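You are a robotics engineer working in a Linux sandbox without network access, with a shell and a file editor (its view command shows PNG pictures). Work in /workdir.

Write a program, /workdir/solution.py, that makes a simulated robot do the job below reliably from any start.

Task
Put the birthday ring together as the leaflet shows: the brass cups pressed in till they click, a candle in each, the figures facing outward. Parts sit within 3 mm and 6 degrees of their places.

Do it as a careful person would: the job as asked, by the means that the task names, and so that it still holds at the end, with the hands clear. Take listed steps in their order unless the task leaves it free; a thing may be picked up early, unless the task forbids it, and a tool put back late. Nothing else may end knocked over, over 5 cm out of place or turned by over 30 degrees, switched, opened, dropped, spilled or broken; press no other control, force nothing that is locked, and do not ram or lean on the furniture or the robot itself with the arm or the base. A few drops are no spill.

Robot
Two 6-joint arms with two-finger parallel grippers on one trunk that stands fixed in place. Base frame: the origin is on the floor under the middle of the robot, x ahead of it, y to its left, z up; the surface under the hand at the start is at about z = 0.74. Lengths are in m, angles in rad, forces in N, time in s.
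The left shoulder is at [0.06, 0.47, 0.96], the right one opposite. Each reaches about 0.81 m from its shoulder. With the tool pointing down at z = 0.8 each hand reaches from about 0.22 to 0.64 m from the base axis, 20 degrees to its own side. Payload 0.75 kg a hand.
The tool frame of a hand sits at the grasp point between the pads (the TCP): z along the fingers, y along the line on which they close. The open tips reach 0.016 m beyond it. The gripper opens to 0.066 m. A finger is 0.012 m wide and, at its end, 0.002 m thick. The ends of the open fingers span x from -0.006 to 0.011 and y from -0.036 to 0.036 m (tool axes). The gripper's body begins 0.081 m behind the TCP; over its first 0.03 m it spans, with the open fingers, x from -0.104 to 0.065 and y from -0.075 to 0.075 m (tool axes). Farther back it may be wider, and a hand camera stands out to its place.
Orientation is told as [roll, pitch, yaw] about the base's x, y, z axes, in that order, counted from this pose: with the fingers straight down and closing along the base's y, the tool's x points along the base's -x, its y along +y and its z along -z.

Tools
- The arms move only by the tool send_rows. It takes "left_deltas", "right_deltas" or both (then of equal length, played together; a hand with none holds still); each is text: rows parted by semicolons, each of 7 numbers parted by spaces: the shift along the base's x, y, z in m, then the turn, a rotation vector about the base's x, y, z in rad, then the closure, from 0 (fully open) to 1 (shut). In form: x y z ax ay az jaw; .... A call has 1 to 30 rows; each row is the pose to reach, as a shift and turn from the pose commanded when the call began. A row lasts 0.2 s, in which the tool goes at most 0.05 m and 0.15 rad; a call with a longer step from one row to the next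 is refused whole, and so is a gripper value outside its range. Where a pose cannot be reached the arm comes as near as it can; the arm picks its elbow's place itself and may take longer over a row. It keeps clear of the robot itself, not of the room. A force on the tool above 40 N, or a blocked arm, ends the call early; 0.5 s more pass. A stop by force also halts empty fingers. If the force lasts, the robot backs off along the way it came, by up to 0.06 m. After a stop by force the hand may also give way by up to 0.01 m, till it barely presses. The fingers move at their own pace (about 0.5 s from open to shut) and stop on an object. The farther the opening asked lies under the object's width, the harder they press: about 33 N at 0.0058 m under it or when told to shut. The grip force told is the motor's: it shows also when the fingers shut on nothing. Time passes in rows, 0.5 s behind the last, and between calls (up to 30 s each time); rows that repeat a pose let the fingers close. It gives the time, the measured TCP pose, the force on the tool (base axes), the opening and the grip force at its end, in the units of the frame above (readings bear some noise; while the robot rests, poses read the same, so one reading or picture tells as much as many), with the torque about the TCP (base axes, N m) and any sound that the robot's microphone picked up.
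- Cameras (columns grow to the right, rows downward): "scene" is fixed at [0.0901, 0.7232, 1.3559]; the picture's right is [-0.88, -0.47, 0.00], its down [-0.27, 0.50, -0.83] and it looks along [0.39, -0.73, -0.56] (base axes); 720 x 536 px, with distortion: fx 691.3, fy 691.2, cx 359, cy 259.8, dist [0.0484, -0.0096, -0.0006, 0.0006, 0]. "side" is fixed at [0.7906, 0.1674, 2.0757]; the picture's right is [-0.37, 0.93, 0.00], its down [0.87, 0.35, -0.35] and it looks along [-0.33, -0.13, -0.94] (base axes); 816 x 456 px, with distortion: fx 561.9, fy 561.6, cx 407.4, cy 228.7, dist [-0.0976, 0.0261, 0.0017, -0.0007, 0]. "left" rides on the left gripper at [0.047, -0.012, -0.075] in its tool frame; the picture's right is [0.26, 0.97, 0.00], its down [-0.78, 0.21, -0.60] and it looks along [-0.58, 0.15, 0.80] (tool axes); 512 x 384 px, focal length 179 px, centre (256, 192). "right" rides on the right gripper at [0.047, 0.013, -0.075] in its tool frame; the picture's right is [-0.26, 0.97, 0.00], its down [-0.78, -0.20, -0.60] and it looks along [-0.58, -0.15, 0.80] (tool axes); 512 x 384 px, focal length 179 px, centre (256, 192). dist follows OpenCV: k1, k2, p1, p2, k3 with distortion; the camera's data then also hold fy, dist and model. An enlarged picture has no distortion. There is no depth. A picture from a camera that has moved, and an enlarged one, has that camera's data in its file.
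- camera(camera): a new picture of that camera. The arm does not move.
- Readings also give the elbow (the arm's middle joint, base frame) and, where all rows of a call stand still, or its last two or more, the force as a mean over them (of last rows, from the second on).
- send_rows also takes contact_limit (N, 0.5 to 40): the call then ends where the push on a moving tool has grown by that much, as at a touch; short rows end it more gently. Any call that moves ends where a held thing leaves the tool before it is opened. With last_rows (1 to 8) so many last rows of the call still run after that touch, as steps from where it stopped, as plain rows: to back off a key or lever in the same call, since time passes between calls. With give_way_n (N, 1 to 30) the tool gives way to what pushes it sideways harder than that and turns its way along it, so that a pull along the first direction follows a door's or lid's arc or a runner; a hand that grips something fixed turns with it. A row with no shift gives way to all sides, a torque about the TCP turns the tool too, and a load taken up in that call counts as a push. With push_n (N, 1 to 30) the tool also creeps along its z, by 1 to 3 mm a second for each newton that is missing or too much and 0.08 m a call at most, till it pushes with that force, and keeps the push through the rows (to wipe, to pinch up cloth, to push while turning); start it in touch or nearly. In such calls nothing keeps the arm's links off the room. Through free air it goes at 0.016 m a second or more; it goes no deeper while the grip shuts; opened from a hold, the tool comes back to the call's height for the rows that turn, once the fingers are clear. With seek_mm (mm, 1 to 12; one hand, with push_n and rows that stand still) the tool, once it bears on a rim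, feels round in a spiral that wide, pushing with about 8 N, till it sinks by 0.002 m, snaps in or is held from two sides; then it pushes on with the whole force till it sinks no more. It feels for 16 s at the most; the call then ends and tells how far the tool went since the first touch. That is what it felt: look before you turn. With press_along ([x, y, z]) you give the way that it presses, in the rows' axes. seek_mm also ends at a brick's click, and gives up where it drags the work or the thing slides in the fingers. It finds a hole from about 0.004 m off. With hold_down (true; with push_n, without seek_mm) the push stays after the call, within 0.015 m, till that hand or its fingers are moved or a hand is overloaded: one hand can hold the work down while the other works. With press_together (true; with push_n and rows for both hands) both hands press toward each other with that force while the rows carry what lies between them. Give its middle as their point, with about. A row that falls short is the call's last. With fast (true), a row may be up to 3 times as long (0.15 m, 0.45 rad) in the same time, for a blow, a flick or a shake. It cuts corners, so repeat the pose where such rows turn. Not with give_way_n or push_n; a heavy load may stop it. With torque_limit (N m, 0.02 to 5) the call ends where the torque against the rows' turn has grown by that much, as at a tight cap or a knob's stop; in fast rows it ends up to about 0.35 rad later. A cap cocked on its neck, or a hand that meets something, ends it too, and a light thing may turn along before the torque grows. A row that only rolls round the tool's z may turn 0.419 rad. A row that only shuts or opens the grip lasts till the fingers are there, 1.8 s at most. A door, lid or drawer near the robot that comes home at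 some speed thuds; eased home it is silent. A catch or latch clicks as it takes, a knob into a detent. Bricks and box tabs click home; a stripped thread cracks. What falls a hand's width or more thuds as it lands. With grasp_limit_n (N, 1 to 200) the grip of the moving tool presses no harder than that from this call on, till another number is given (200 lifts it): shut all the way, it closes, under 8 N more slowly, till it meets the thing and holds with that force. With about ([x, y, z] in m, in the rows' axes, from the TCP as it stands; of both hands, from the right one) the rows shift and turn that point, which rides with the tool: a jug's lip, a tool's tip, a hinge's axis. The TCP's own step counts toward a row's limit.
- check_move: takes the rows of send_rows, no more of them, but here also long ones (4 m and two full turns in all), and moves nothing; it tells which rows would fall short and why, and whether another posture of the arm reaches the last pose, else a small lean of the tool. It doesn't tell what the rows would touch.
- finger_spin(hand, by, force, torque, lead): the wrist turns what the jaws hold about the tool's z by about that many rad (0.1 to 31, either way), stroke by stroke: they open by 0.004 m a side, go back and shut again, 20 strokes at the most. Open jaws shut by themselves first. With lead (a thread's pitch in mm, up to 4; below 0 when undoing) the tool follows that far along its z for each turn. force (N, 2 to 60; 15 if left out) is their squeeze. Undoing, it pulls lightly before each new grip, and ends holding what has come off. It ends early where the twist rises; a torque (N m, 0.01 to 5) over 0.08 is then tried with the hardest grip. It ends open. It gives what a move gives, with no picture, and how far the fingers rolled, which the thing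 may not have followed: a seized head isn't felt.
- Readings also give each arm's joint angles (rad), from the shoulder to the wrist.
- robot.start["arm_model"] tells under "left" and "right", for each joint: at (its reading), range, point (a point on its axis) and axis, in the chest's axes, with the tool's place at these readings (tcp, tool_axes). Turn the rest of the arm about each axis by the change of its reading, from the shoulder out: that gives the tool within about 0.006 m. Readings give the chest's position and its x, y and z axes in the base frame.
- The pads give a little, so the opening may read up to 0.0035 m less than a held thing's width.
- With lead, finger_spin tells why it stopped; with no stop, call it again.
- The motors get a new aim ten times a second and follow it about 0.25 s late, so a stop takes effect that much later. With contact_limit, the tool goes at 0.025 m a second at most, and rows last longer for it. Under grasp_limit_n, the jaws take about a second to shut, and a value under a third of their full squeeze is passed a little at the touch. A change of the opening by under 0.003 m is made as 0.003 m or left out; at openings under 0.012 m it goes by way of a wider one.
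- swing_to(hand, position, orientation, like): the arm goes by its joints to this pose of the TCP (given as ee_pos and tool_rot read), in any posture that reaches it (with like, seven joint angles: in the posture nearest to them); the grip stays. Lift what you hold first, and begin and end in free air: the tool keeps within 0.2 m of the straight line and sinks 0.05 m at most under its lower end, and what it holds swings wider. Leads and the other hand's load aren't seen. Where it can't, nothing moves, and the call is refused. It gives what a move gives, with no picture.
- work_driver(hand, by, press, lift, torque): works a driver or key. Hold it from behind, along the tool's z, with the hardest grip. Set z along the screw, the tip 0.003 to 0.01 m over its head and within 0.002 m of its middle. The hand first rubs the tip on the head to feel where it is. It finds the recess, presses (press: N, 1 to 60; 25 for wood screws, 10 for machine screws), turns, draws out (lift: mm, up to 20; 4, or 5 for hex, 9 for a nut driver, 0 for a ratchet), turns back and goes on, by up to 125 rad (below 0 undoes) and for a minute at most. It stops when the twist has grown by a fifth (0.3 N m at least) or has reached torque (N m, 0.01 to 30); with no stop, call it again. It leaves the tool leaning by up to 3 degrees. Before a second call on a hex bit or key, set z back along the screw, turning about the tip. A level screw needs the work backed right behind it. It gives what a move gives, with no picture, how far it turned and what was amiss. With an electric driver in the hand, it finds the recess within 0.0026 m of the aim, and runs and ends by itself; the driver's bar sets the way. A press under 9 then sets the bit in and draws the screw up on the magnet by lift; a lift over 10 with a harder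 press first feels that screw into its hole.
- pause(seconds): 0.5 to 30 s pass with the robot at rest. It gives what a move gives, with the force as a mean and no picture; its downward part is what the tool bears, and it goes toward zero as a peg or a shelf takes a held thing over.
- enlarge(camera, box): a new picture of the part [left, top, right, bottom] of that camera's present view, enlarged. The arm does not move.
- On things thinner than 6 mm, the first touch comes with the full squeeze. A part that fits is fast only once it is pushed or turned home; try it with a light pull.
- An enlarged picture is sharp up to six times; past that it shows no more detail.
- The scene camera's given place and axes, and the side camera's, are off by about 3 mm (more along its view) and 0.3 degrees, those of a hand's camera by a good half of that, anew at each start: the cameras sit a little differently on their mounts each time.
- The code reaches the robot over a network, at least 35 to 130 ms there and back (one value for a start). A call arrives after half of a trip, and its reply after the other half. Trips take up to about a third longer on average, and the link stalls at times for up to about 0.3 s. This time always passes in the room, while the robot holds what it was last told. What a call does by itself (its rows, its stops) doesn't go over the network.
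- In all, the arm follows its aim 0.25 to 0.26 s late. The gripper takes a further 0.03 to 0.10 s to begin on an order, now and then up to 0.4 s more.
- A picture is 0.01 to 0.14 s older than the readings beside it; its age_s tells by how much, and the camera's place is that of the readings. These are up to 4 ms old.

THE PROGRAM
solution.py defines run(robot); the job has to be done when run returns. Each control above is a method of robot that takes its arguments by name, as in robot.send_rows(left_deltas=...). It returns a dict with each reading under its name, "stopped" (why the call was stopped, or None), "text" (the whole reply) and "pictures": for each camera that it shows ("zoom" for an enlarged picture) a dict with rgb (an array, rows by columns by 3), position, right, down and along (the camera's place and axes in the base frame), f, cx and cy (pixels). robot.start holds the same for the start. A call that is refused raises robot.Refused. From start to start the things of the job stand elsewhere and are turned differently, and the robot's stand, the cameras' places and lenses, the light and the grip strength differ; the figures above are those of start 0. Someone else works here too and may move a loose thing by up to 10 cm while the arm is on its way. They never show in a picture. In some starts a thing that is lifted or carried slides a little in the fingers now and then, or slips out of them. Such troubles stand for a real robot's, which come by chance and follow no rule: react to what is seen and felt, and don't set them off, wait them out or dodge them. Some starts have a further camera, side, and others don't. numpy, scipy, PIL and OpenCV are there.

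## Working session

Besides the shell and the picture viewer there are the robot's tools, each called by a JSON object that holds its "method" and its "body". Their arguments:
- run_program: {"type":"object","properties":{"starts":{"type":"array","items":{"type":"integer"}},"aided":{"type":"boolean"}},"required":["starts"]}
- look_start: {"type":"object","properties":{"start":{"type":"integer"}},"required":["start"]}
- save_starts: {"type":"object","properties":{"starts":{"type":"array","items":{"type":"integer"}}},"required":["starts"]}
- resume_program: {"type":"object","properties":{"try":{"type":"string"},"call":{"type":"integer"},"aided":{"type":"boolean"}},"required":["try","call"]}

Start 0 reads:
time: 0.0
left_ee_pos: [0.2761, 0.0901, 1.0819]
left_tool_rot: [0.012, 0.005, 0.0]
left_ft_force: [-0.3, -0.3, 0.3]
left_ft_torque: [-0.02, 0.05, 0.0]
left_gripper_width: 0.0661
left_finger_force: 0.0
left_joint angles: [1.054, 0.295, 0.0, 1.103, 0.0, 1.758, 1.052]
left_elbow: [0.1309, 0.3448, 1.2302]
right_ee_pos: [0.3027, -0.1833, 1.0837]
right_tool_rot: [-0.005, 0.007, 0.0]
right_ft_force: [0.7, 0.0, 1.8]
right_ft_torque: [-0.02, 0.04, 0.0]
right_gripper_width: 0.0661
right_finger_force: 0.1
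right_joint angles: [0.867, 0.065, 0.0, 1.414, 0.002, 1.672, 0.866]
right_elbow: [0.111, -0.41, 1.256]
chest position: [0.0001, -0.0001, 0.96]
chest axes: [[1.0, -0.0004, 0.0], [0.0004, 1.0, 0.0], [0.0, 0.0, 1.0]]
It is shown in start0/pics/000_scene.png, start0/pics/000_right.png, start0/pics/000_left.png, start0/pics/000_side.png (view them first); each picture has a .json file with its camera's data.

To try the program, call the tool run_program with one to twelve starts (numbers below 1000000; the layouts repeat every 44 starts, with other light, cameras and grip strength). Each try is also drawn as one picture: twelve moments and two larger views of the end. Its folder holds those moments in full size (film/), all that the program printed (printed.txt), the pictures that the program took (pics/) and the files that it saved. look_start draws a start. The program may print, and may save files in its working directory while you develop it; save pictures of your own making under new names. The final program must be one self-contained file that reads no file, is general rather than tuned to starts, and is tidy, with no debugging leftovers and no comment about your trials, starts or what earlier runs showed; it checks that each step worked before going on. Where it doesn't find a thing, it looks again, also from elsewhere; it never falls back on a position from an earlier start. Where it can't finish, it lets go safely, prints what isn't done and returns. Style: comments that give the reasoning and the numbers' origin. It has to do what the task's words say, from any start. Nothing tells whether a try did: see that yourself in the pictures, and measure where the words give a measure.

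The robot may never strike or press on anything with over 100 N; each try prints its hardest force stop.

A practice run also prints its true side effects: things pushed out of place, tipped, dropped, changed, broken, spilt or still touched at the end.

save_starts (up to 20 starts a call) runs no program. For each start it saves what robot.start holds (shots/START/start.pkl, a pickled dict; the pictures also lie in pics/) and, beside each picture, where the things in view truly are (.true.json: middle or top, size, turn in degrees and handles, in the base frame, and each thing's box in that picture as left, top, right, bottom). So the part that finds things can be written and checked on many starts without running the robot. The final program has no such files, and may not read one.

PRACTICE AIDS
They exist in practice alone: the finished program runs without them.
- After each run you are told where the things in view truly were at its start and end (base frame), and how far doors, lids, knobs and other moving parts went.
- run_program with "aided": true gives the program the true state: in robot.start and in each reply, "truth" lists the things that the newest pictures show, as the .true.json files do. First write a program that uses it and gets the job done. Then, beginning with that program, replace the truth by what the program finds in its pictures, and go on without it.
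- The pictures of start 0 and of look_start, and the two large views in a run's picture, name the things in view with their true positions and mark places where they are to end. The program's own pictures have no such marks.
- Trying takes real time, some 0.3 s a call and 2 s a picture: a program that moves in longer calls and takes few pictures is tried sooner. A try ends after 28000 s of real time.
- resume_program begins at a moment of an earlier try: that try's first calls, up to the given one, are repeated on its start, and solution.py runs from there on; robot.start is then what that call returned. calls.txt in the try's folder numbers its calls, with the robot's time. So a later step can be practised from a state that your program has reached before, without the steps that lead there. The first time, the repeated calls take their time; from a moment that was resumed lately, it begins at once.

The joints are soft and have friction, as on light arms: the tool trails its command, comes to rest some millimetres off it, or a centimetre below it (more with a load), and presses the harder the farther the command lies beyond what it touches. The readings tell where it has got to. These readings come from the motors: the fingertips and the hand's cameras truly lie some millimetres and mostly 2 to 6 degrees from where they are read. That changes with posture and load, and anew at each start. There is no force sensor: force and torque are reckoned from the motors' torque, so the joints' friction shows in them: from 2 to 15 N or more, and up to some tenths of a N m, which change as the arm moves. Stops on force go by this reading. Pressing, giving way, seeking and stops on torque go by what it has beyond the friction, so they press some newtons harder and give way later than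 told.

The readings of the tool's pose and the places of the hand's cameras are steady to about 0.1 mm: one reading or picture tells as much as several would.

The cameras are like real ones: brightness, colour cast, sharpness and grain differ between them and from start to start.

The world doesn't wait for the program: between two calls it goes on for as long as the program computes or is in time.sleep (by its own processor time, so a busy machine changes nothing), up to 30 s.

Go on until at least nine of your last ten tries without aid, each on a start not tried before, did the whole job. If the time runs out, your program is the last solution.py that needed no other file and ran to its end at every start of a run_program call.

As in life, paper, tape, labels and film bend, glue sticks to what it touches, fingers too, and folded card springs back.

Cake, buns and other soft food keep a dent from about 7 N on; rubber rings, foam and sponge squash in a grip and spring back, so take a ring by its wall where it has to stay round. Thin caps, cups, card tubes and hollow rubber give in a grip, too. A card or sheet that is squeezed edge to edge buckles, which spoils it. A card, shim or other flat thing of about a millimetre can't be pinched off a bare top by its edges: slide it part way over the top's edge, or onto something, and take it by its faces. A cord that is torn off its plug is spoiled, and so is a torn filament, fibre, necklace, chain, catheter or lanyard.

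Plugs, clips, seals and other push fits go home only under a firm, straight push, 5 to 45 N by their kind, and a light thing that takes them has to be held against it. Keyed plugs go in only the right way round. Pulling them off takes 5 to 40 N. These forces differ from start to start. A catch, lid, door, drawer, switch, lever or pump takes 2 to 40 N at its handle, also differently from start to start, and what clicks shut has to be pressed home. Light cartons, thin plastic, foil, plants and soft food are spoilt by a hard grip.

```bash
cd /workdir; ls -laR . | head -50; nproc; free -g; python3 -c "import cv2, scipy, numpy; print(cv2.__version__, scipy.__version__, numpy.__version__)"
```

```text
.:
total 16
drwxr-xr-x  4 agent agent 4096 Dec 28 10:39 .
drwxr-xr-x 22 root  root  4096 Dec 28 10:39 ..
drwxr-xr-x  2 agent agent 4096 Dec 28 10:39 pics
drwxr-xr-x  3 agent agent 4096 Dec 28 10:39 start0

./pics:
total 8
drwxr-xr-x 2 agent agent 4096 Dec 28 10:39 .
drwxr-xr-x 4 agent agent 4096 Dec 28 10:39 ..

./start0:
total 12
drwxr-xr-x 3 agent agent 4096 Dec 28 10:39 .
drwxr-xr-x 4 agent agent 4096 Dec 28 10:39 ..
drwxr-xr-x 2 agent agent 4096 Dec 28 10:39 pics

./start0/pics:
total 1744
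drwxr-xr-x 2 agent agent   4096 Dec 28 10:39 .
drwxr-xr-x 3 agent agent   4096 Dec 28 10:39 ..
-rw-r--r-- 1 agent agent    198 Jan  1  1970 000_left.json
-rw-r--r-- 1 agent agent 272410 Jan  1  1970 000_left.png
-rw-r--r-- 1 agent agent    198 Jan  1  1970 000_right.json
-rw-r--r-- 1 agent agent 313172 Jan  1  1970 000_right.png
-rw-r--r-- 1 agent agent    278 Jan  1  1970 000_scene.json
-rw-r--r-- 1 agent agent 597110 Jan  1  1970 000_scene.png
-rw-r--r-- 1 agent agent    277 Jan  1  1970 000_side.json
-rw-r--r-- 1 agent agent 571316 Jan  1  1970 000_side.png
2
               total        used        free      shared  buff/cache   available
Mem:               3           0           3           0           0           3
Swap:              0           0           0
4.12.0 1.16.1 2.3.5
```

View /workdir/start0/pics/000_scene.png

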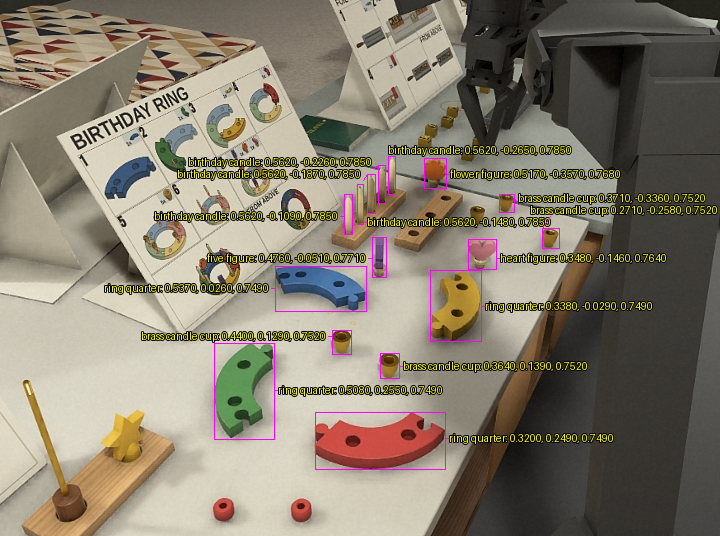

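View /workdir/start0/pics/000_side.png

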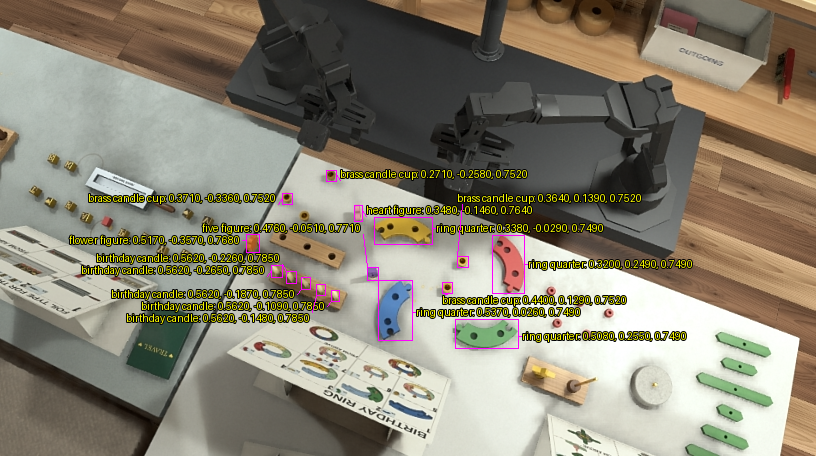

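View /workdir/start0/pics/000_left.png

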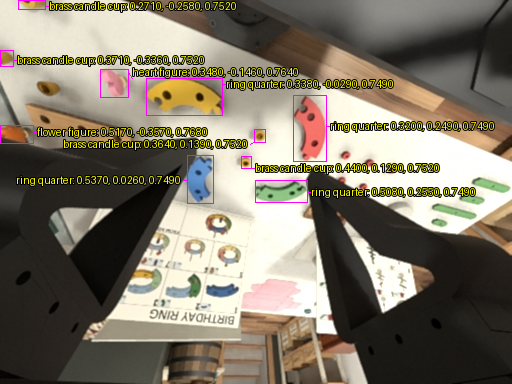

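View /workdir/start0/pics/000_right.png

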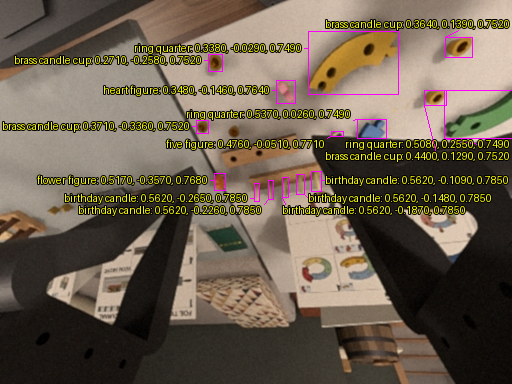

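{"method": "save_starts", "body": {"starts": [0,1,2,3,4,5,6,7,8,9,10,11,12,13,14,15,16,17,18,19]}}

```text
shots/0: start.pkl, pics/000_scene.true.json, pics/000_right.true.json, pics/000_left.true.json, pics/000_side.true.json
shots/1: start.pkl, pics/000_scene.true.json, pics/000_right.true.json, pics/000_left.true.json, pics/000_side.true.json
shots/2: start.pkl, pics/000_scene.true.json, pics/000_right.true.json, pics/000_left.true.json, pics/000_side.true.json
shots/3: start.pkl, pics/000_scene.true.json, pics/000_right.true.json, pics/000_left.true.json, pics/000_side.true.json
shots/4: start.pkl, pics/000_scene.true.json, pics/000_right.true.json, pics/000_left.true.json, pics/000_side.true.json
shots/5: start.pkl, pics/000_scene.true.json, pics/000_right.true.json, pics/000_left.true.json, pics/000_side.true.json
shots/6: start.pkl, pics/000_scene.true.json, pics/000_right.true.json, pics/000_left.true.json, pics/000_side.true.json
shots/7: start.pkl, pics/000_scene.true.json, pics/000_right.true.json, pics/000_left.true.json, pics/000_side.true.json
shots/8: start.pkl, pics/000_scene.true.json, pics/000_right.true.json, pics/000_left.true.json, pics/000_side.true.json
shots/9: start.pkl, pics/000_scene.true.json, pics/000_right.true.json, pics/000_left.true.json, pics/000_side.true.json
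shots/10: start.pkl, pics/000_scene.true.json, pics/000_right.true.json, pics/000_left.true.json, pics/000_side.true.json
shots/11: start.pkl, pics/000_scene.true.json, pics/000_right.true.json, pics/000_left.true.json, pics/000_side.true.json
shots/12: start.pkl, pics/000_scene.true.json, pics/000_right.true.json, pics/000_left.true.json, pics/000_side.true.json
shots/13: start.pkl, pics/000_scene.true.json, pics/000_right.true.json, pics/000_left.true.json, pics/000_side.true.json
shots/14: start.pkl, pics/000_scene.true.json, pics/000_right.true.json, pics/000_left.true.json, pics/000_side.true.json
shots/15: start.pkl, pics/000_scene.true.json, pics/000_right.true.json, pics/000_left.true.json, pics/000_side.true.json
shots/16: start.pkl, pics/000_scene.true.json, pics/000_right.true.json, pics/000_left.true.json, pics/000_side.true.json
shots/17: start.pkl, pics/000_scene.true.json, pics/000_right.true.json, pics/000_left.true.json, pics/000_side.true.json
shots/18: start.pkl, pics/000_scene.true.json, pics/000_right.true.json, pics/000_left.true.json, pics/000_side.true.json
shots/19: start.pkl, pics/000_scene.true.json, pics/000_right.true.json, pics/000_left.true.json, pics/000_side.true.json
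```

```bash
cd /workdir; cat start0/pics/*.json; ls -R shots | head -40
```

```text
{"position": [0.2301, 0.0765, 1.1575], "right": [-0.2557, 0.9666, 0.0138], "down": [0.7792, 0.1976, 0.5948], "along": [0.5722, 0.1628, -0.8038], "f": 178.7, "cx": 256.0, "cy": 192.0, "age_s": 0.036}{"position": [0.2566, -0.1711, 1.1594], "right": [0.2549, 0.967, -0.0063], "down": [0.7801, -0.2018, 0.5923], "along": [0.5714, -0.156, -0.8057], "f": 178.7, "cx": 256.0, "cy": 192.0, "age_s": 0.03}{"position": [0.0901, 0.7232, 1.3559], "right": [-0.8801, -0.4747, 0.0], "down": [-0.2674, 0.4958, -0.8262], "along": [0.3922, -0.7272, -0.5634], "f": 691.3, "cx": 359.0, "cy": 259.8, "fy": 691.2, "dist": [0.0484, -0.0096, -0.0006, 0.0006, 0], "model": "radial", "age_s": 0.027}{"position": [0.7906, 0.1674, 2.0757], "right": [-0.3714, 0.9285, 0.0], "down": [0.8685, 0.3474, -0.3537], "along": [-0.3284, -0.1314, -0.9353], "f": 561.9, "cx": 407.4, "cy": 228.7, "fy": 561.6, "dist": [-0.0976, 0.0261, 0.0017, -0.0007, 0], "model": "radial", "age_s": 0.014}shots:
0
1
10
11
12
13
14
15
16
17
18
19
2
3
4
5
6
7
8
9

shots/0:
pics
start.pkl

shots/0/pics:
000_left.json
000_left.png
000_left.true.json
000_right.json
000_right.png
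000_right.true.json
000_scene.json
000_scene.png
000_scene.true.json
000_side.json
000_side.png
000_side.true.json
```

{"method": "save_starts", "body": {"starts": [20,21,22,23,24,25,26,27,28,29,30,31,32,33,34,35,36,37,38,39]}}

```text
shots/20: start.pkl, pics/000_scene.true.json, pics/000_right.true.json, pics/000_left.true.json, pics/000_side.true.json
shots/21: start.pkl, pics/000_scene.true.json, pics/000_right.true.json, pics/000_left.true.json, pics/000_side.true.json
shots/22: start.pkl, pics/000_scene.true.json, pics/000_right.true.json, pics/000_left.true.json, pics/000_side.true.json
shots/23: start.pkl, pics/000_scene.true.json, pics/000_right.true.json, pics/000_left.true.json, pics/000_side.true.json
shots/24: start.pkl, pics/000_scene.true.json, pics/000_right.true.json, pics/000_left.true.json, pics/000_side.true.json
shots/25: start.pkl, pics/000_scene.true.json, pics/000_right.true.json, pics/000_left.true.json, pics/000_side.true.json
shots/26: start.pkl, pics/000_scene.true.json, pics/000_right.true.json, pics/000_left.true.json, pics/000_side.true.json
shots/27: start.pkl, pics/000_scene.true.json, pics/000_right.true.json, pics/000_left.true.json, pics/000_side.true.json
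shots/28: start.pkl, pics/000_scene.true.json, pics/000_right.true.json, pics/000_left.true.json, pics/000_side.true.json
shots/29: start.pkl, pics/000_scene.true.json, pics/000_right.true.json, pics/000_left.true.json, pics/000_side.true.json
shots/30: start.pkl, pics/000_scene.true.json, pics/000_right.true.json, pics/000_left.true.json, pics/000_side.true.json
shots/31: start.pkl, pics/000_scene.true.json, pics/000_right.true.json, pics/000_left.true.json, pics/000_side.true.json
shots/32: start.pkl, pics/000_scene.true.json, pics/000_right.true.json, pics/000_left.true.json, pics/000_side.true.json
shots/33: start.pkl, pics/000_scene.true.json, pics/000_right.true.json, pics/000_left.true.json, pics/000_side.true.json
shots/34: start.pkl, pics/000_scene.true.json, pics/000_right.true.json, pics/000_left.true.json, pics/000_side.true.json
shots/35: start.pkl, pics/000_scene.true.json, pics/000_right.true.json, pics/000_left.true.json, pics/000_side.true.json
shots/36: start.pkl, pics/000_scene.true.json, pics/000_right.true.json, pics/000_left.true.json, pics/000_side.true.json
shots/37: start.pkl, pics/000_scene.true.json, pics/000_right.true.json, pics/000_left.true.json, pics/000_side.true.json
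shots/38: start.pkl, pics/000_scene.true.json, pics/000_right.true.json, pics/000_left.true.json, pics/000_side.true.json
shots/39: start.pkl, pics/000_scene.true.json, pics/000_right.true.json, pics/000_left.true.json, pics/000_side.true.json
```

```bash
cd /workdir; cat shots/0/pics/000_scene.true.json; echo; python3 -c "
import pickle
d=pickle.load(open('shots/0/start.pkl','rb'))
for k,v in d.items():
    if k=='pictures':
        for c,p in v.items(): print(c,{a:(b.shape if a=='rgb' else b) for a,b in p.items()})
    else: print(k,repr(v))
"
```

```text
{"time_s": 0.0, "things": [{"name": "ring quarter", "centre": [0.537, 0.026, 0.749], "size": [0.148, 0.062, 0.018], "yaw": -174.0, "tilt": 0, "foot_top_z": [0.74, 0.758], "box": [275, 266, 366, 311]}, {"name": "ring quarter", "centre": [0.508, 0.255, 0.749], "size": [0.148, 0.062, 0.018], "yaw": -63.0, "tilt": 0, "foot_top_z": [0.74, 0.758], "box": [214, 343, 274, 439]}, {"name": "ring quarter", "centre": [0.338, -0.029, 0.749], "size": [0.148, 0.062, 0.018], "yaw": 105.0, "tilt": 0, "foot_top_z": [0.74, 0.758], "box": [430, 270, 481, 341]}, {"name": "ring quarter", "centre": [0.32, 0.249, 0.749], "size": [0.148, 0.062, 0.018], "yaw": 37.0, "tilt": 0, "foot_top_z": [0.74, 0.758], "box": [315, 412, 445, 469]}, {"name": "birthday candle", "centre": [0.562, -0.109, 0.785], "size": [0.012, 0.012, 0.08], "yaw": 180.0, "tilt": 0, "foot_top_z": [0.745, 0.825], "box": [344, 194, 352, 234]}, {"name": "birthday candle", "centre": [0.562, -0.148, 0.785], "size": [0.012, 0.012, 0.08], "yaw": 180.0, "tilt": 0, "foot_top_z": [0.745, 0.825], "box": [357, 184, 363, 224]}, {"name": "birthday candle", "centre": [0.562, -0.187, 0.785], "size": [0.012, 0.012, 0.08], "yaw": 180.0, "tilt": 0, "foot_top_z": [0.745, 0.825], "box": [367, 174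, 375, 213]}, {"name": "birthday candle", "centre": [0.562, -0.226, 0.785], "size": [0.012, 0.012, 0.08], "yaw": 180.0, "tilt": 0, "foot_top_z": [0.745, 0.825], "box": [378, 165, 385, 203]}, {"name": "birthday candle", "centre": [0.562, -0.265, 0.785], "size": [0.012, 0.012, 0.08], "yaw": 180.0, "tilt": 0, "foot_top_z": [0.745, 0.825], "box": [388, 156, 395, 194]}, {"name": "heart figure", "centre": [0.348, -0.146, 0.764], "size": [0.042, 0.022, 0.048], "yaw": 26.0, "tilt": 0, "foot_top_z": [0.74, 0.788], "box": [468, 239, 496, 269]}, {"name": "flower figure", "centre": [0.517, -0.357, 0.768], "size": [0.039, 0.022, 0.057], "yaw": 3.0, "tilt": 0, "foot_top_z": [0.74, 0.797], "box": [424, 158, 446, 188]}, {"name": "five figure", "centre": [0.476, -0.051, 0.771], "size": [0.025, 0.022, 0.062], "yaw": -64.0, "tilt": 0, "foot_top_z": [0.74, 0.802], "box": [372, 237, 386, 277]}, {"name": "brass candle cup", "centre": [0.44, 0.129, 0.752], "size": [0.025, 0.025, 0.025], "yaw": 69.0, "tilt": 0, "foot_top_z": [0.74, 0.765], "box": [332, 330, 351, 354]}, {"name": "brass candle cup", "centre": [0.364, 0.139, 0.752], "size": [0.025, 0.025, 0.025], "yaw": -6.0, "tilt": 0, "foot_top_z": [0.74, 0.765], "box": [380, 353, 399, 378]}, {"name": "brass candle cup", "centre": [0.271, -0.258, 0.752], "size": [0.025, 0.025, 0.025], "yaw": 144.0, "tilt": 0, "foot_top_z": [0.74, 0.765], "box": [542, 228, 559, 248]}, {"name": "brass candle cup", "centre": [0.371, -0.336, 0.752], "size": [0.025, 0.025, 0.025], "yaw": -170.0, "tilt": 0, "foot_top_z": [0.74, 0.765], "box": [499, 194, 514, 212]}]}
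stopped None
text 'time: 0.0\nleft_ee_pos: [0.2761, 0.0901, 1.0819]\nleft_tool_rot: [0.012, 0.005, 0.0]\nleft_ft_force: [-0.3, -0.3, 0.3]\nleft_ft_torque: [-0.02, 0.05, 0.0]\nleft_gripper_width: 0.0661\nleft_finger_force: 0.0\nleft_joint angles: [1.054, 0.295, 0.0, 1.103, 0.0, 1.758, 1.052]\nleft_elbow: [0.1309, 0.3448, 1.2302]\nright_ee_pos: [0.3027, -0.1833, 1.0837]\nright_tool_rot: [-0.005, 0.007, 0.0]\nright_ft_force: [0.7, 0.0, 1.8]\nright_ft_torque: [-0.02, 0.04, 0.0]\nright_gripper_width: 0.0661\nright_finger_force: 0.1\nright_joint angles: [0.867, 0.065, 0.0, 1.414, 0.002, 1.672, 0.866]\nright_elbow: [0.111, -0.41, 1.256]\nchest position: [0.0001, -0.0001, 0.96]\nchest axes: [[1.0, -0.0004, 0.0], [0.0004, 1.0, 0.0], [0.0, 0.0, 1.0]]'
time 0.0
left_ee_pos [0.2761, 0.0901, 1.0819]
left_tool_rot [0.012, 0.005, 0.0]
left_ft_force [-0.3, -0.3, 0.3]
left_ft_torque [-0.02, 0.05, 0.0]
left_gripper_width 0.0661
left_finger_force 0.0
left_joint angles [1.054, 0.295, 0.0, 1.103, 0.0, 1.758, 1.052]
left_elbow [0.1309, 0.3448, 1.2302]
right_ee_pos [0.3027, -0.1833, 1.0837]
right_tool_rot [-0.005, 0.007, 0.0]
right_ft_force [0.7, 0.0, 1.8]
right_ft_torque [-0.02, 0.04, 0.0]
right_gripper_width 0.0661
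right_finger_force 0.1
right_joint angles [0.867, 0.065, 0.0, 1.414, 0.002, 1.672, 0.866]
right_elbow [0.111, -0.41, 1.256]
chest position [0.0001, -0.0001, 0.96]
chest axes [[1.0, -0.0004, 0.0], [0.0004, 1.0, 0.0], [0.0, 0.0, 1.0]]
scene {'position': array([0.0901, 0.7232, 1.3559]), 'right': array([-0.8801, -0.4747,  0.    ]), 'down': array([-0.2674,  0.4958, -0.8262]), 'along': array([ 0.3922, -0.7272, -0.5634]), 'f': 691.3, 'cx': 359.0, 'cy': 259.8, 'fy': 691.2, 'dist': array([ 0.0484, -0.0096, -0.0006,  0.0006,  0.    ]), 'model': 'radial', 'age_s': 0.027, 'rgb': (536, 720, 3)}
right {'position': array([ 0.2566, -0.1711,  1.1594]), 'right': array([ 0.2549,  0.967 , -0.0063]), 'down': array([ 0.7801, -0.2018,  0.5923]), 'along': array([ 0.5714, -0.156 , -0.8057]), 'f': 178.7, 'cx': 256.0, 'cy': 192.0, 'age_s': 0.03, 'rgb': (384, 512, 3)}
left {'position': array([0.2301, 0.0765, 1.1575]), 'right': array([-0.2557,  0.9666,  0.0138]), 'down': array([0.7792, 0.1976, 0.5948]), 'along': array([ 0.5722,  0.1628, -0.8038]), 'f': 178.7, 'cx': 256.0, 'cy': 192.0, 'age_s': 0.036, 'rgb': (384, 512, 3)}
side {'position': array([0.7906, 0.1674, 2.0757]), 'right': array([-0.3714,  0.9285,  0.    ]), 'down': array([ 0.8685,  0.3474, -0.3537]), 'along': array([-0.3284, -0.1314, -0.9353]), 'f': 561.9, 'cx': 407.4, 'cy': 228.7, 'fy': 561.6, 'dist': array([-0.0976,  0.0261,  0.0017, -0.0007,  0.    ]), 'model': 'radial', 'age_s': 0.014, 'rgb': (456, 816, 3)}
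arm_model {'left': {'at': [1.05383, 0.29444, 0.0, 1.10287, -0.00052, 1.75737, 1.05261], 'range': [[-3.05433, 3.05433], [-1.81514, 1.22173], [0.0, 0.0], [0.03491, 3.10669], [-3.05433, 3.05433], [-1.8326, 2.19911], [-3.05433, 3.05433]], 'point': [[0.06, 0.47, -0.0481], [0.06, 0.47, 0.0], [0.06, 0.47, 0.0], [0.1312, 0.3448, 0.2698], [0.2285, 0.1735, 0.3043], [0.2772, 0.0879, 0.3216], [0.2766, 0.0891, 0.2169]], 'axis': [[0.0, 0.0, -1.0], [0.8694, 0.4942, 0.0], [0.0, 0.0, 0.0], [0.8694, 0.4942, 0.0], [-0.4868, 0.8563, -0.1726], [0.8693, 0.4943, 0.0006], [0.006, -0.0117, 0.9999]], 'slides': [False, False, False, False, False, False, False], 'tcp': [0.2761, 0.0902, 0.1219], 'tool_axes': [[-1.0, 0.0004, 0.0052], [0.0005, 0.9999, 0.0117], [-0.0052, 0.0117, -0.9999]]}, 'right': {'at': [0.86778, 0.06423, 0.0, 1.41354, 0.00192, 1.6729, 0.86638], 'range': [[-3.05433, 3.05433], [-1.81514, 1.22173], [0.0, 0.0], [0.03491, 3.10669], [-3.05433, 3.05433], [-1.8326, 2.19911], [-3.05433, 3.05433]], 'point': [[0.06, -0.47, -0.048], [0.06, -0.47, 0.0], [0.06, -0.47, 0.0], [0.1109, -0.41, 0.2956], [0.2396, -0.2581, 0.3141], [0.304, -0.1821, 0.3234], [0.3032, -0.1827, 0.2187]], 'axis': [[0.0, 0.0, 1.0], [-0.7629, 0.6465, 0.0], [0.0, 0.0, 0.0], [-0.7629, 0.6465, 0.0], [0.6437, 0.7596, 0.0929], [-0.763, 0.6464, 0.0019], [-0.0073, -0.0056, -1.0]], 'slides': [False, False, False, False, False, False, False], 'tcp': [0.3026, -0.1832, 0.1237], 'tool_axes': [[-1.0, -0.0008, 0.0065], [-0.0008, 1.0, -0.0056], [-0.0065, -0.0056, -1.0]]}}
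```

View /workdir/shots/0/pics/000_scene.png

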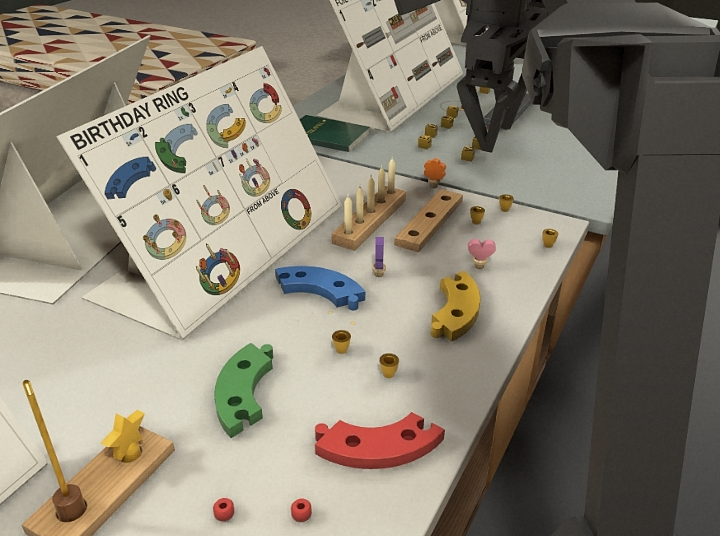

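{"method": "save_starts", "body": {"starts": [40,41,42,43,44,45,46,47,88,89]}}

```text
shots/40: start.pkl, pics/000_scene.true.json, pics/000_right.true.json, pics/000_left.true.json, pics/000_side.true.json
shots/41: start.pkl, pics/000_scene.true.json, pics/000_right.true.json, pics/000_left.true.json, pics/000_side.true.json
shots/42: start.pkl, pics/000_scene.true.json, pics/000_right.true.json, pics/000_left.true.json, pics/000_side.true.json
shots/43: start.pkl, pics/000_scene.true.json, pics/000_right.true.json, pics/000_left.true.json, pics/000_side.true.json
shots/44: start.pkl, pics/000_scene.true.json, pics/000_right.true.json, pics/000_left.true.json, pics/000_side.true.json
shots/45: start.pkl, pics/000_scene.true.json, pics/000_right.true.json, pics/000_left.true.json, pics/000_side.true.json
shots/46: start.pkl, pics/000_scene.true.json, pics/000_right.true.json, pics/000_left.true.json, pics/000_side.true.json
shots/47: start.pkl, pics/000_scene.true.json, pics/000_right.true.json, pics/000_left.true.json, pics/000_side.true.json
shots/88: start.pkl, pics/000_scene.true.json, pics/000_right.true.json, pics/000_left.true.json, pics/000_side.true.json
shots/89: start.pkl, pics/000_scene.true.json, pics/000_right.true.json, pics/000_left.true.json, pics/000_side.true.json
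```

```bash
cd /workdir; cat > solution.py <<'E'
def run(robot):
    for box in ([50,40,350,340],[60,110,180,220],[140,80,260,190],[210,50,330,160],[110,190,230,300],[180,140,300,250],[170,220,270,320],[240,160,340,260]):
        r=robot.enlarge(camera="scene",box=box)
        print(r['text']); print({k:(v if k!='rgb' else v.shape) for k,v in r['pictures']['zoom'].items()})
    r=robot.enlarge(camera="side",box=[220,310,460,456])
    r=robot.enlarge(camera="left",box=[80,200,260,350])
    r=robot.enlarge(camera="scene",box=[320,140,580,340])
    r=robot.enlarge(camera="scene",box=[200,320,460,480])
E
python3 - <<'E'
from PIL import Image, ImageDraw
for g in range(0,44,12):
    ims=[Image.open(f'/workdir/shots/{i}/pics/000_scene.png').convert('RGB') for i in range(g,min(g+12,40))]
    if not ims: break
    W=Image.new('RGB',(4*500,3*375))
    for k,im in enumerate(ims):
        im=im.copy(); sz=im.size; im=im.resize((500,375)); ImageDraw.Draw(im).text((5,5),f'{g+k} {sz}',fill=(255,255,0))
        W.paste(im,((k%4)*500,(k//4)*375))
    W.save(f'/tmp/m{g}.png')
E
```

```text
(no output)
```

{"method": "run_program", "body": {"starts": [0]}}

```text
start 0: the program ran to its end; ended at 1 s after 12 calls; force stops 0; side effects: none; picture: runs/004_start0/film.png
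truly, at the start (base frame, m): ring quarter middle [0.537, 0.026, 0.749], turned -174.0 degrees; ring quarter middle [0.508, 0.255, 0.749], turned -63.0 degrees; ring quarter middle [0.338, -0.029, 0.749], turned 105.0 degrees; ring quarter middle [0.32, 0.249, 0.749], turned 37.0 degrees; birthday candle middle [0.562, -0.109, 0.785], turned 180.0 degrees; birthday candle middle [0.562, -0.148, 0.785], turned 180.0 degrees; birthday candle middle [0.562, -0.187, 0.785], turned 180.0 degrees; birthday candle middle [0.562, -0.226, 0.785], turned 180.0 degrees; birthday candle middle [0.562, -0.265, 0.785], turned 180.0 degrees; heart figure middle [0.348, -0.146, 0.764], turned 26.0 degrees; flower figure middle [0.517, -0.357, 0.768], turned 3.0 degrees; five figure middle [0.476, -0.051, 0.771], turned -64.0 degrees; brass candle cup middle [0.44, 0.129, 0.752], turned 69.0 degrees; brass candle cup middle [0.364, 0.139, 0.752], turned -6.0 degrees; brass candle cup middle [0.271, -0.258, 0.752], turned 144.0 degrees; brass candle cup middle [0.371, -0.336, 0.752], turned -170.0 degrees
truly, at the end (base frame, m): ring quarter middle [0.537, 0.026, 0.749], turned -174.0 degrees; ring quarter middle [0.508, 0.255, 0.749], turned -63.0 degrees; ring quarter middle [0.338, -0.029, 0.749], turned 105.0 degrees; ring quarter middle [0.32, 0.249, 0.749], turned 37.0 degrees; birthday candle middle [0.562, -0.109, 0.785], turned 180.0 degrees; birthday candle middle [0.562, -0.148, 0.785], turned 180.0 degrees; birthday candle middle [0.562, -0.187, 0.785], turned 180.0 degrees; birthday candle middle [0.562, -0.226, 0.785], turned 180.0 degrees; birthday candle middle [0.562, -0.265, 0.785], turned 180.0 degrees; heart figure middle [0.348, -0.146, 0.764], turned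 26.0 degrees; flower figure middle [0.517, -0.357, 0.768], turned 3.0 degrees; five figure middle [0.476, -0.051, 0.771], turned -64.0 degrees; brass candle cup middle [0.44, 0.129, 0.752], turned 69.0 degrees; brass candle cup middle [0.364, 0.139, 0.752], turned -6.0 degrees; brass candle cup middle [0.271, -0.258, 0.752], turned 144.0 degrees; brass candle cup middle [0.371, -0.336, 0.752], turned -170.0 degrees
1.81 times; it has an f, cx and cy of its own
{'position': array([0.0901, 0.7232, 1.3559]), 'right': array([-0.8801, -0.4747,  0.    ]), 'down': array([-0.2674,  0.4958, -0.8262]), 'along': array([ 0.3922, -0.7272, -0.5634]), 'f': 1249.2, 'cx': 644.8, 'cy': 394.9, 'age_s': 0.04, 'rgb': (540, 720, 3)}
4.93 times; it has an f, cx and cy of its own
{'position': array([0.0901, 0.7232, 1.3559]), 'right': array([-0.8801, -0.4747,  0.    ]), 'down': array([-0.2674,  0.4958, -0.8262]), 'along': array([ 0.3922, -0.7272, -0.5634]), 'f': 3405.9, 'cx': 1529.3, 'cy': 734.0, 'age_s': 0.03, 'rgb': (540, 720, 3)}
4.93 times; it has an f, cx and cy of its own
{'position': array([0.0901, 0.7232, 1.3559]), 'right': array([-0.8801, -0.4747,  0.    ]), 'down': array([-0.2674,  0.4958, -0.8262]), 'along': array([ 0.3922, -0.7272, -0.5634]), 'f': 3408.4, 'cx': 1140.3, 'cy': 882.4, 'age_s': 0.043, 'rgb': (540, 720, 3)}
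4.94 times; it has an f, cx and cy of its own
{'position': array([0.0901, 0.7232, 1.3559]), 'right': array([-0.8801, -0.4747,  0.    ]), 'down': array([-0.2674,  0.4958, -0.8262]), 'along': array([ 0.3922, -0.7272, -0.5634]), 'f': 3416.1, 'cx': 798.5, 'cy': 1031.6, 'age_s': 0.042, 'rgb': (540, 720, 3)}
4.92 times; it has an f, cx and cy of its own
{'position': array([0.0901, 0.7232, 1.3559]), 'right': array([-0.8801, -0.4747,  0.    ]), 'down': array([-0.2674,  0.4958, -0.8262]), 'along': array([ 0.3922, -0.7272, -0.5634]), 'f': 3400.7, 'cx': 1285.6, 'cy': 342.4, 'age_s': 0.031, 'rgb': (540, 720, 3)}
4.92 times; it has an f, cx and cy of its own
{'position': array([0.0901, 0.7232, 1.3559]), 'right': array([-0.8801, -0.4747,  0.    ]), 'down': array([-0.2674,  0.4958, -0.8262]), 'along': array([ 0.3922, -0.7272, -0.5634]), 'f': 3400.7, 'cx': 943.7, 'cy': 588.0, 'age_s': 0.041, 'rgb': (540, 720, 3)}
5.40 times; it has an f, cx and cy of its own
{'position': array([0.0901, 0.7232, 1.3559]), 'right': array([-0.8801, -0.4747,  0.    ]), 'down': array([-0.2674,  0.4958, -0.8262]), 'along': array([ 0.3922, -0.7272, -0.5634]), 'f': 3736.0, 'cx': 1109.3, 'cy': 214.7, 'age_s': 0.044, 'rgb': (540, 720, 3)}
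5.40 times; it has an f, cx and cy of its own
{'position': array([0.0901, 0.7232, 1.3559]), 'right': array([-0.8801, -0.4747,  0.    ]), 'down': array([-0.2674,  0.4958, -0.8262]), 'along': array([ 0.3922, -0.7272, -0.5634]), 'f': 3736.0, 'cx': 732.4, 'cy': 538.5, 'age_s': 0.033, 'rgb': (540, 720, 3)}
```

View /tmp/m0.png

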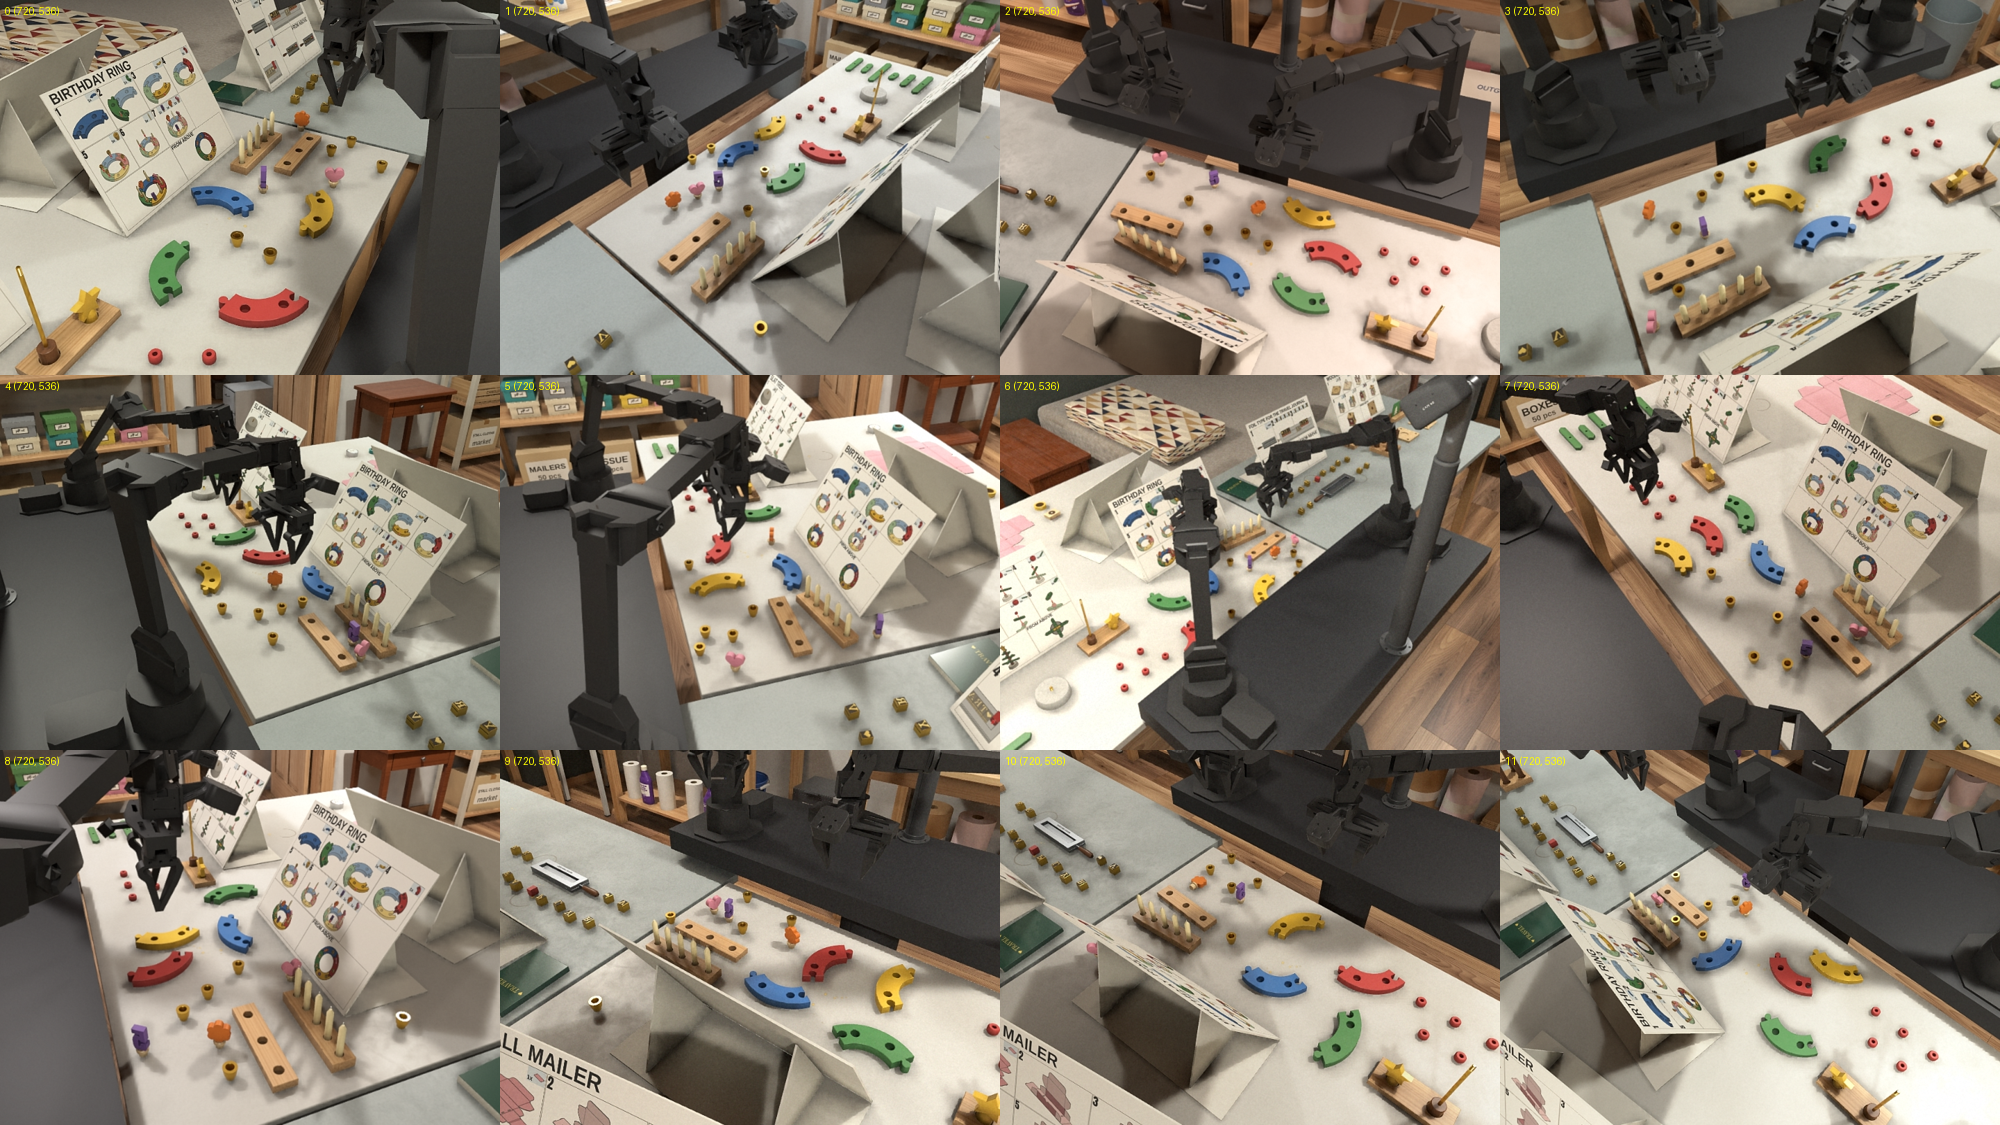

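```bash
cd /workdir; ls runs/004_start0 runs/004_start0/pics; cat runs/004_start0/calls.txt
```

```text
runs/004_start0:
calls.txt
film
film.png
pics
printed.txt
solution.py

runs/004_start0/pics:
000_left.json
000_left.png
000_right.json
000_right.png
000_scene.json
000_scene.png
000_side.json
000_side.png
001_zoom.json
001_zoom.png
002_zoom.json
002_zoom.png
003_zoom.json
003_zoom.png
004_zoom.json
004_zoom.png
005_zoom.json
005_zoom.png
006_zoom.json
006_zoom.png
007_zoom.json
007_zoom.png
008_zoom.json
008_zoom.png
009_zoom.json
009_zoom.png
010_zoom.json
010_zoom.png
011_zoom.json
011_zoom.png
012_zoom.json
012_zoom.png
1 0.1 s enlarge
2 0.2 s enlarge
3 0.2 s enlarge
4 0.6 s enlarge
5 0.6 s enlarge
6 0.8 s enlarge
7 0.9 s enlarge
8 1.0 s enlarge
9 1.1 s enlarge
10 1.2 s enlarge
11 1.3 s enlarge
12 1.4 s enlarge
```

View /workdir/runs/004_start0/film.png

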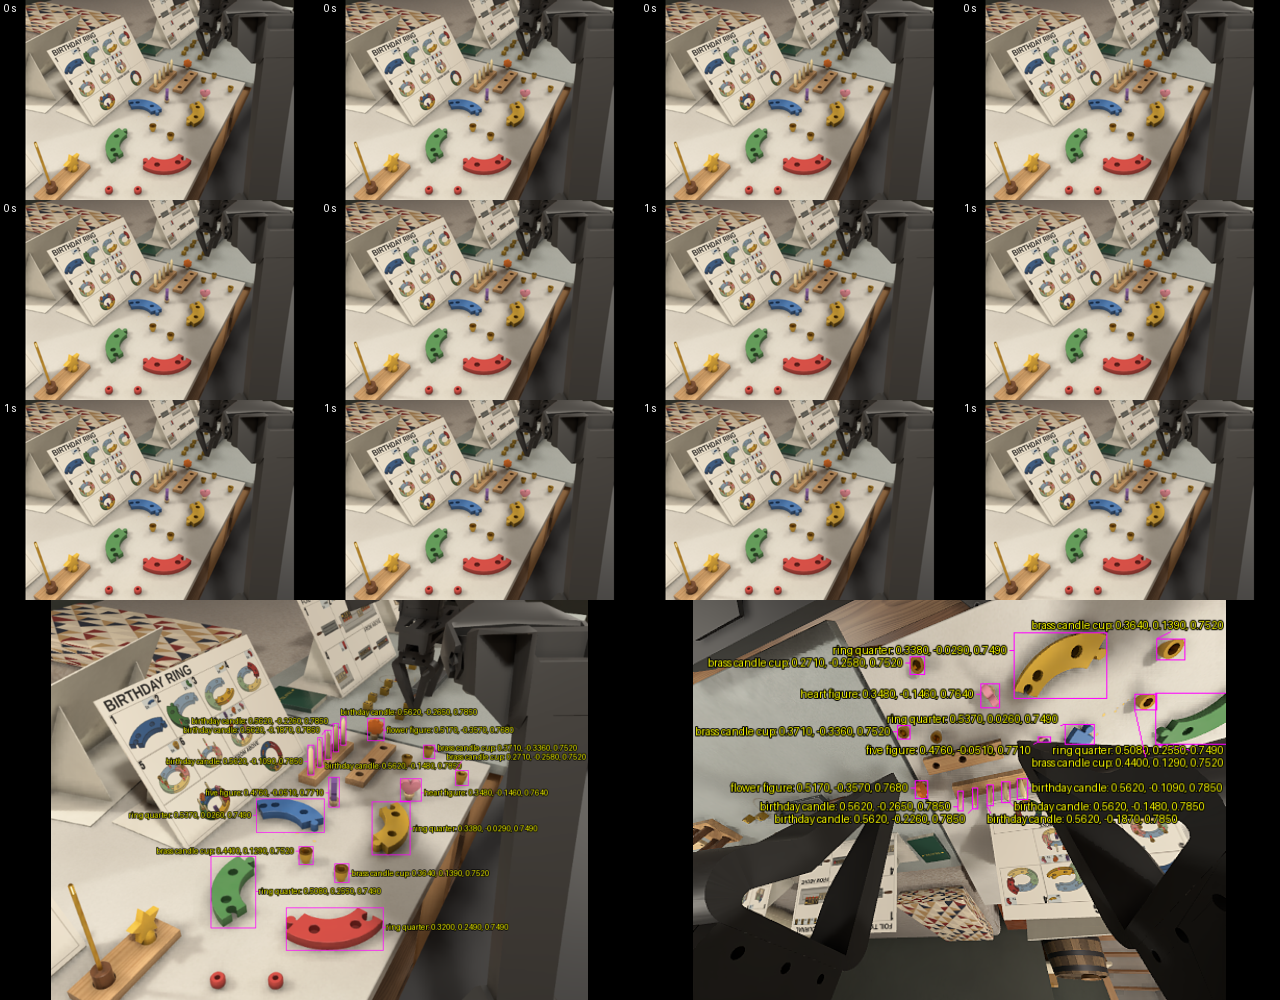

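View /workdir/runs/004_start0/pics/001_zoom.png

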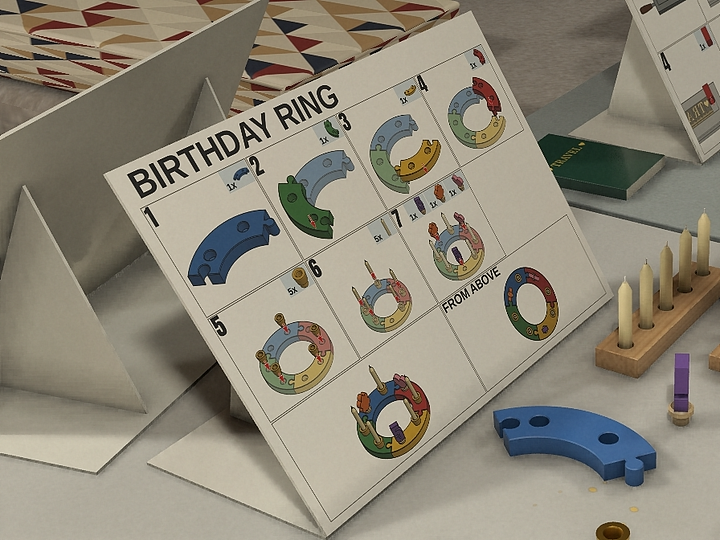

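```bash
cd /workdir; mkdir -p tools; cat > tools/mont.py <<'E'
import sys
from PIL import Image, ImageDraw
def mont(files,out,cols=2,w=720,labels=None):
    ims=[Image.open(f).convert('RGB') if isinstance(f,str) else (f if isinstance(f,Image.Image) else Image.fromarray(f)) for f in files]
    ims=[im.resize((w,int(im.size[1]*w/im.size[0])),Image.LANCZOS) if im.size[0]!=w else im.copy() for im in ims]
    h=max(im.size[1] for im in ims)
    rows=(len(ims)+cols-1)//cols
    W=Image.new('RGB',(cols*w,rows*h))
    for k,im in enumerate(ims):
        t=labels[k] if labels else (files[k].split('/')[-1] if isinstance(files[k],str) else str(k))
        ImageDraw.Draw(im).text((4,4),t,fill=(255,0,255))
        W.paste(im,((k%cols)*w,(k//cols)*h))
    W.save(out)
if __name__=='__main__':
    mont(sys.argv[4:],sys.argv[1],int(sys.argv[2]),int(sys.argv[3]))
E
P=runs/004_start0/pics; python3 tools/mont.py /tmp/a.png 2 720 $P/003_zoom.png $P/004_zoom.png $P/005_zoom.png $P/006_zoom.png;  python3 tools/mont.py /tmp/b.png 2 720 $P/007_zoom.png $P/008_zoom.png $P/011_zoom.png $P/012_zoom.png
```

```text
(no output)
```

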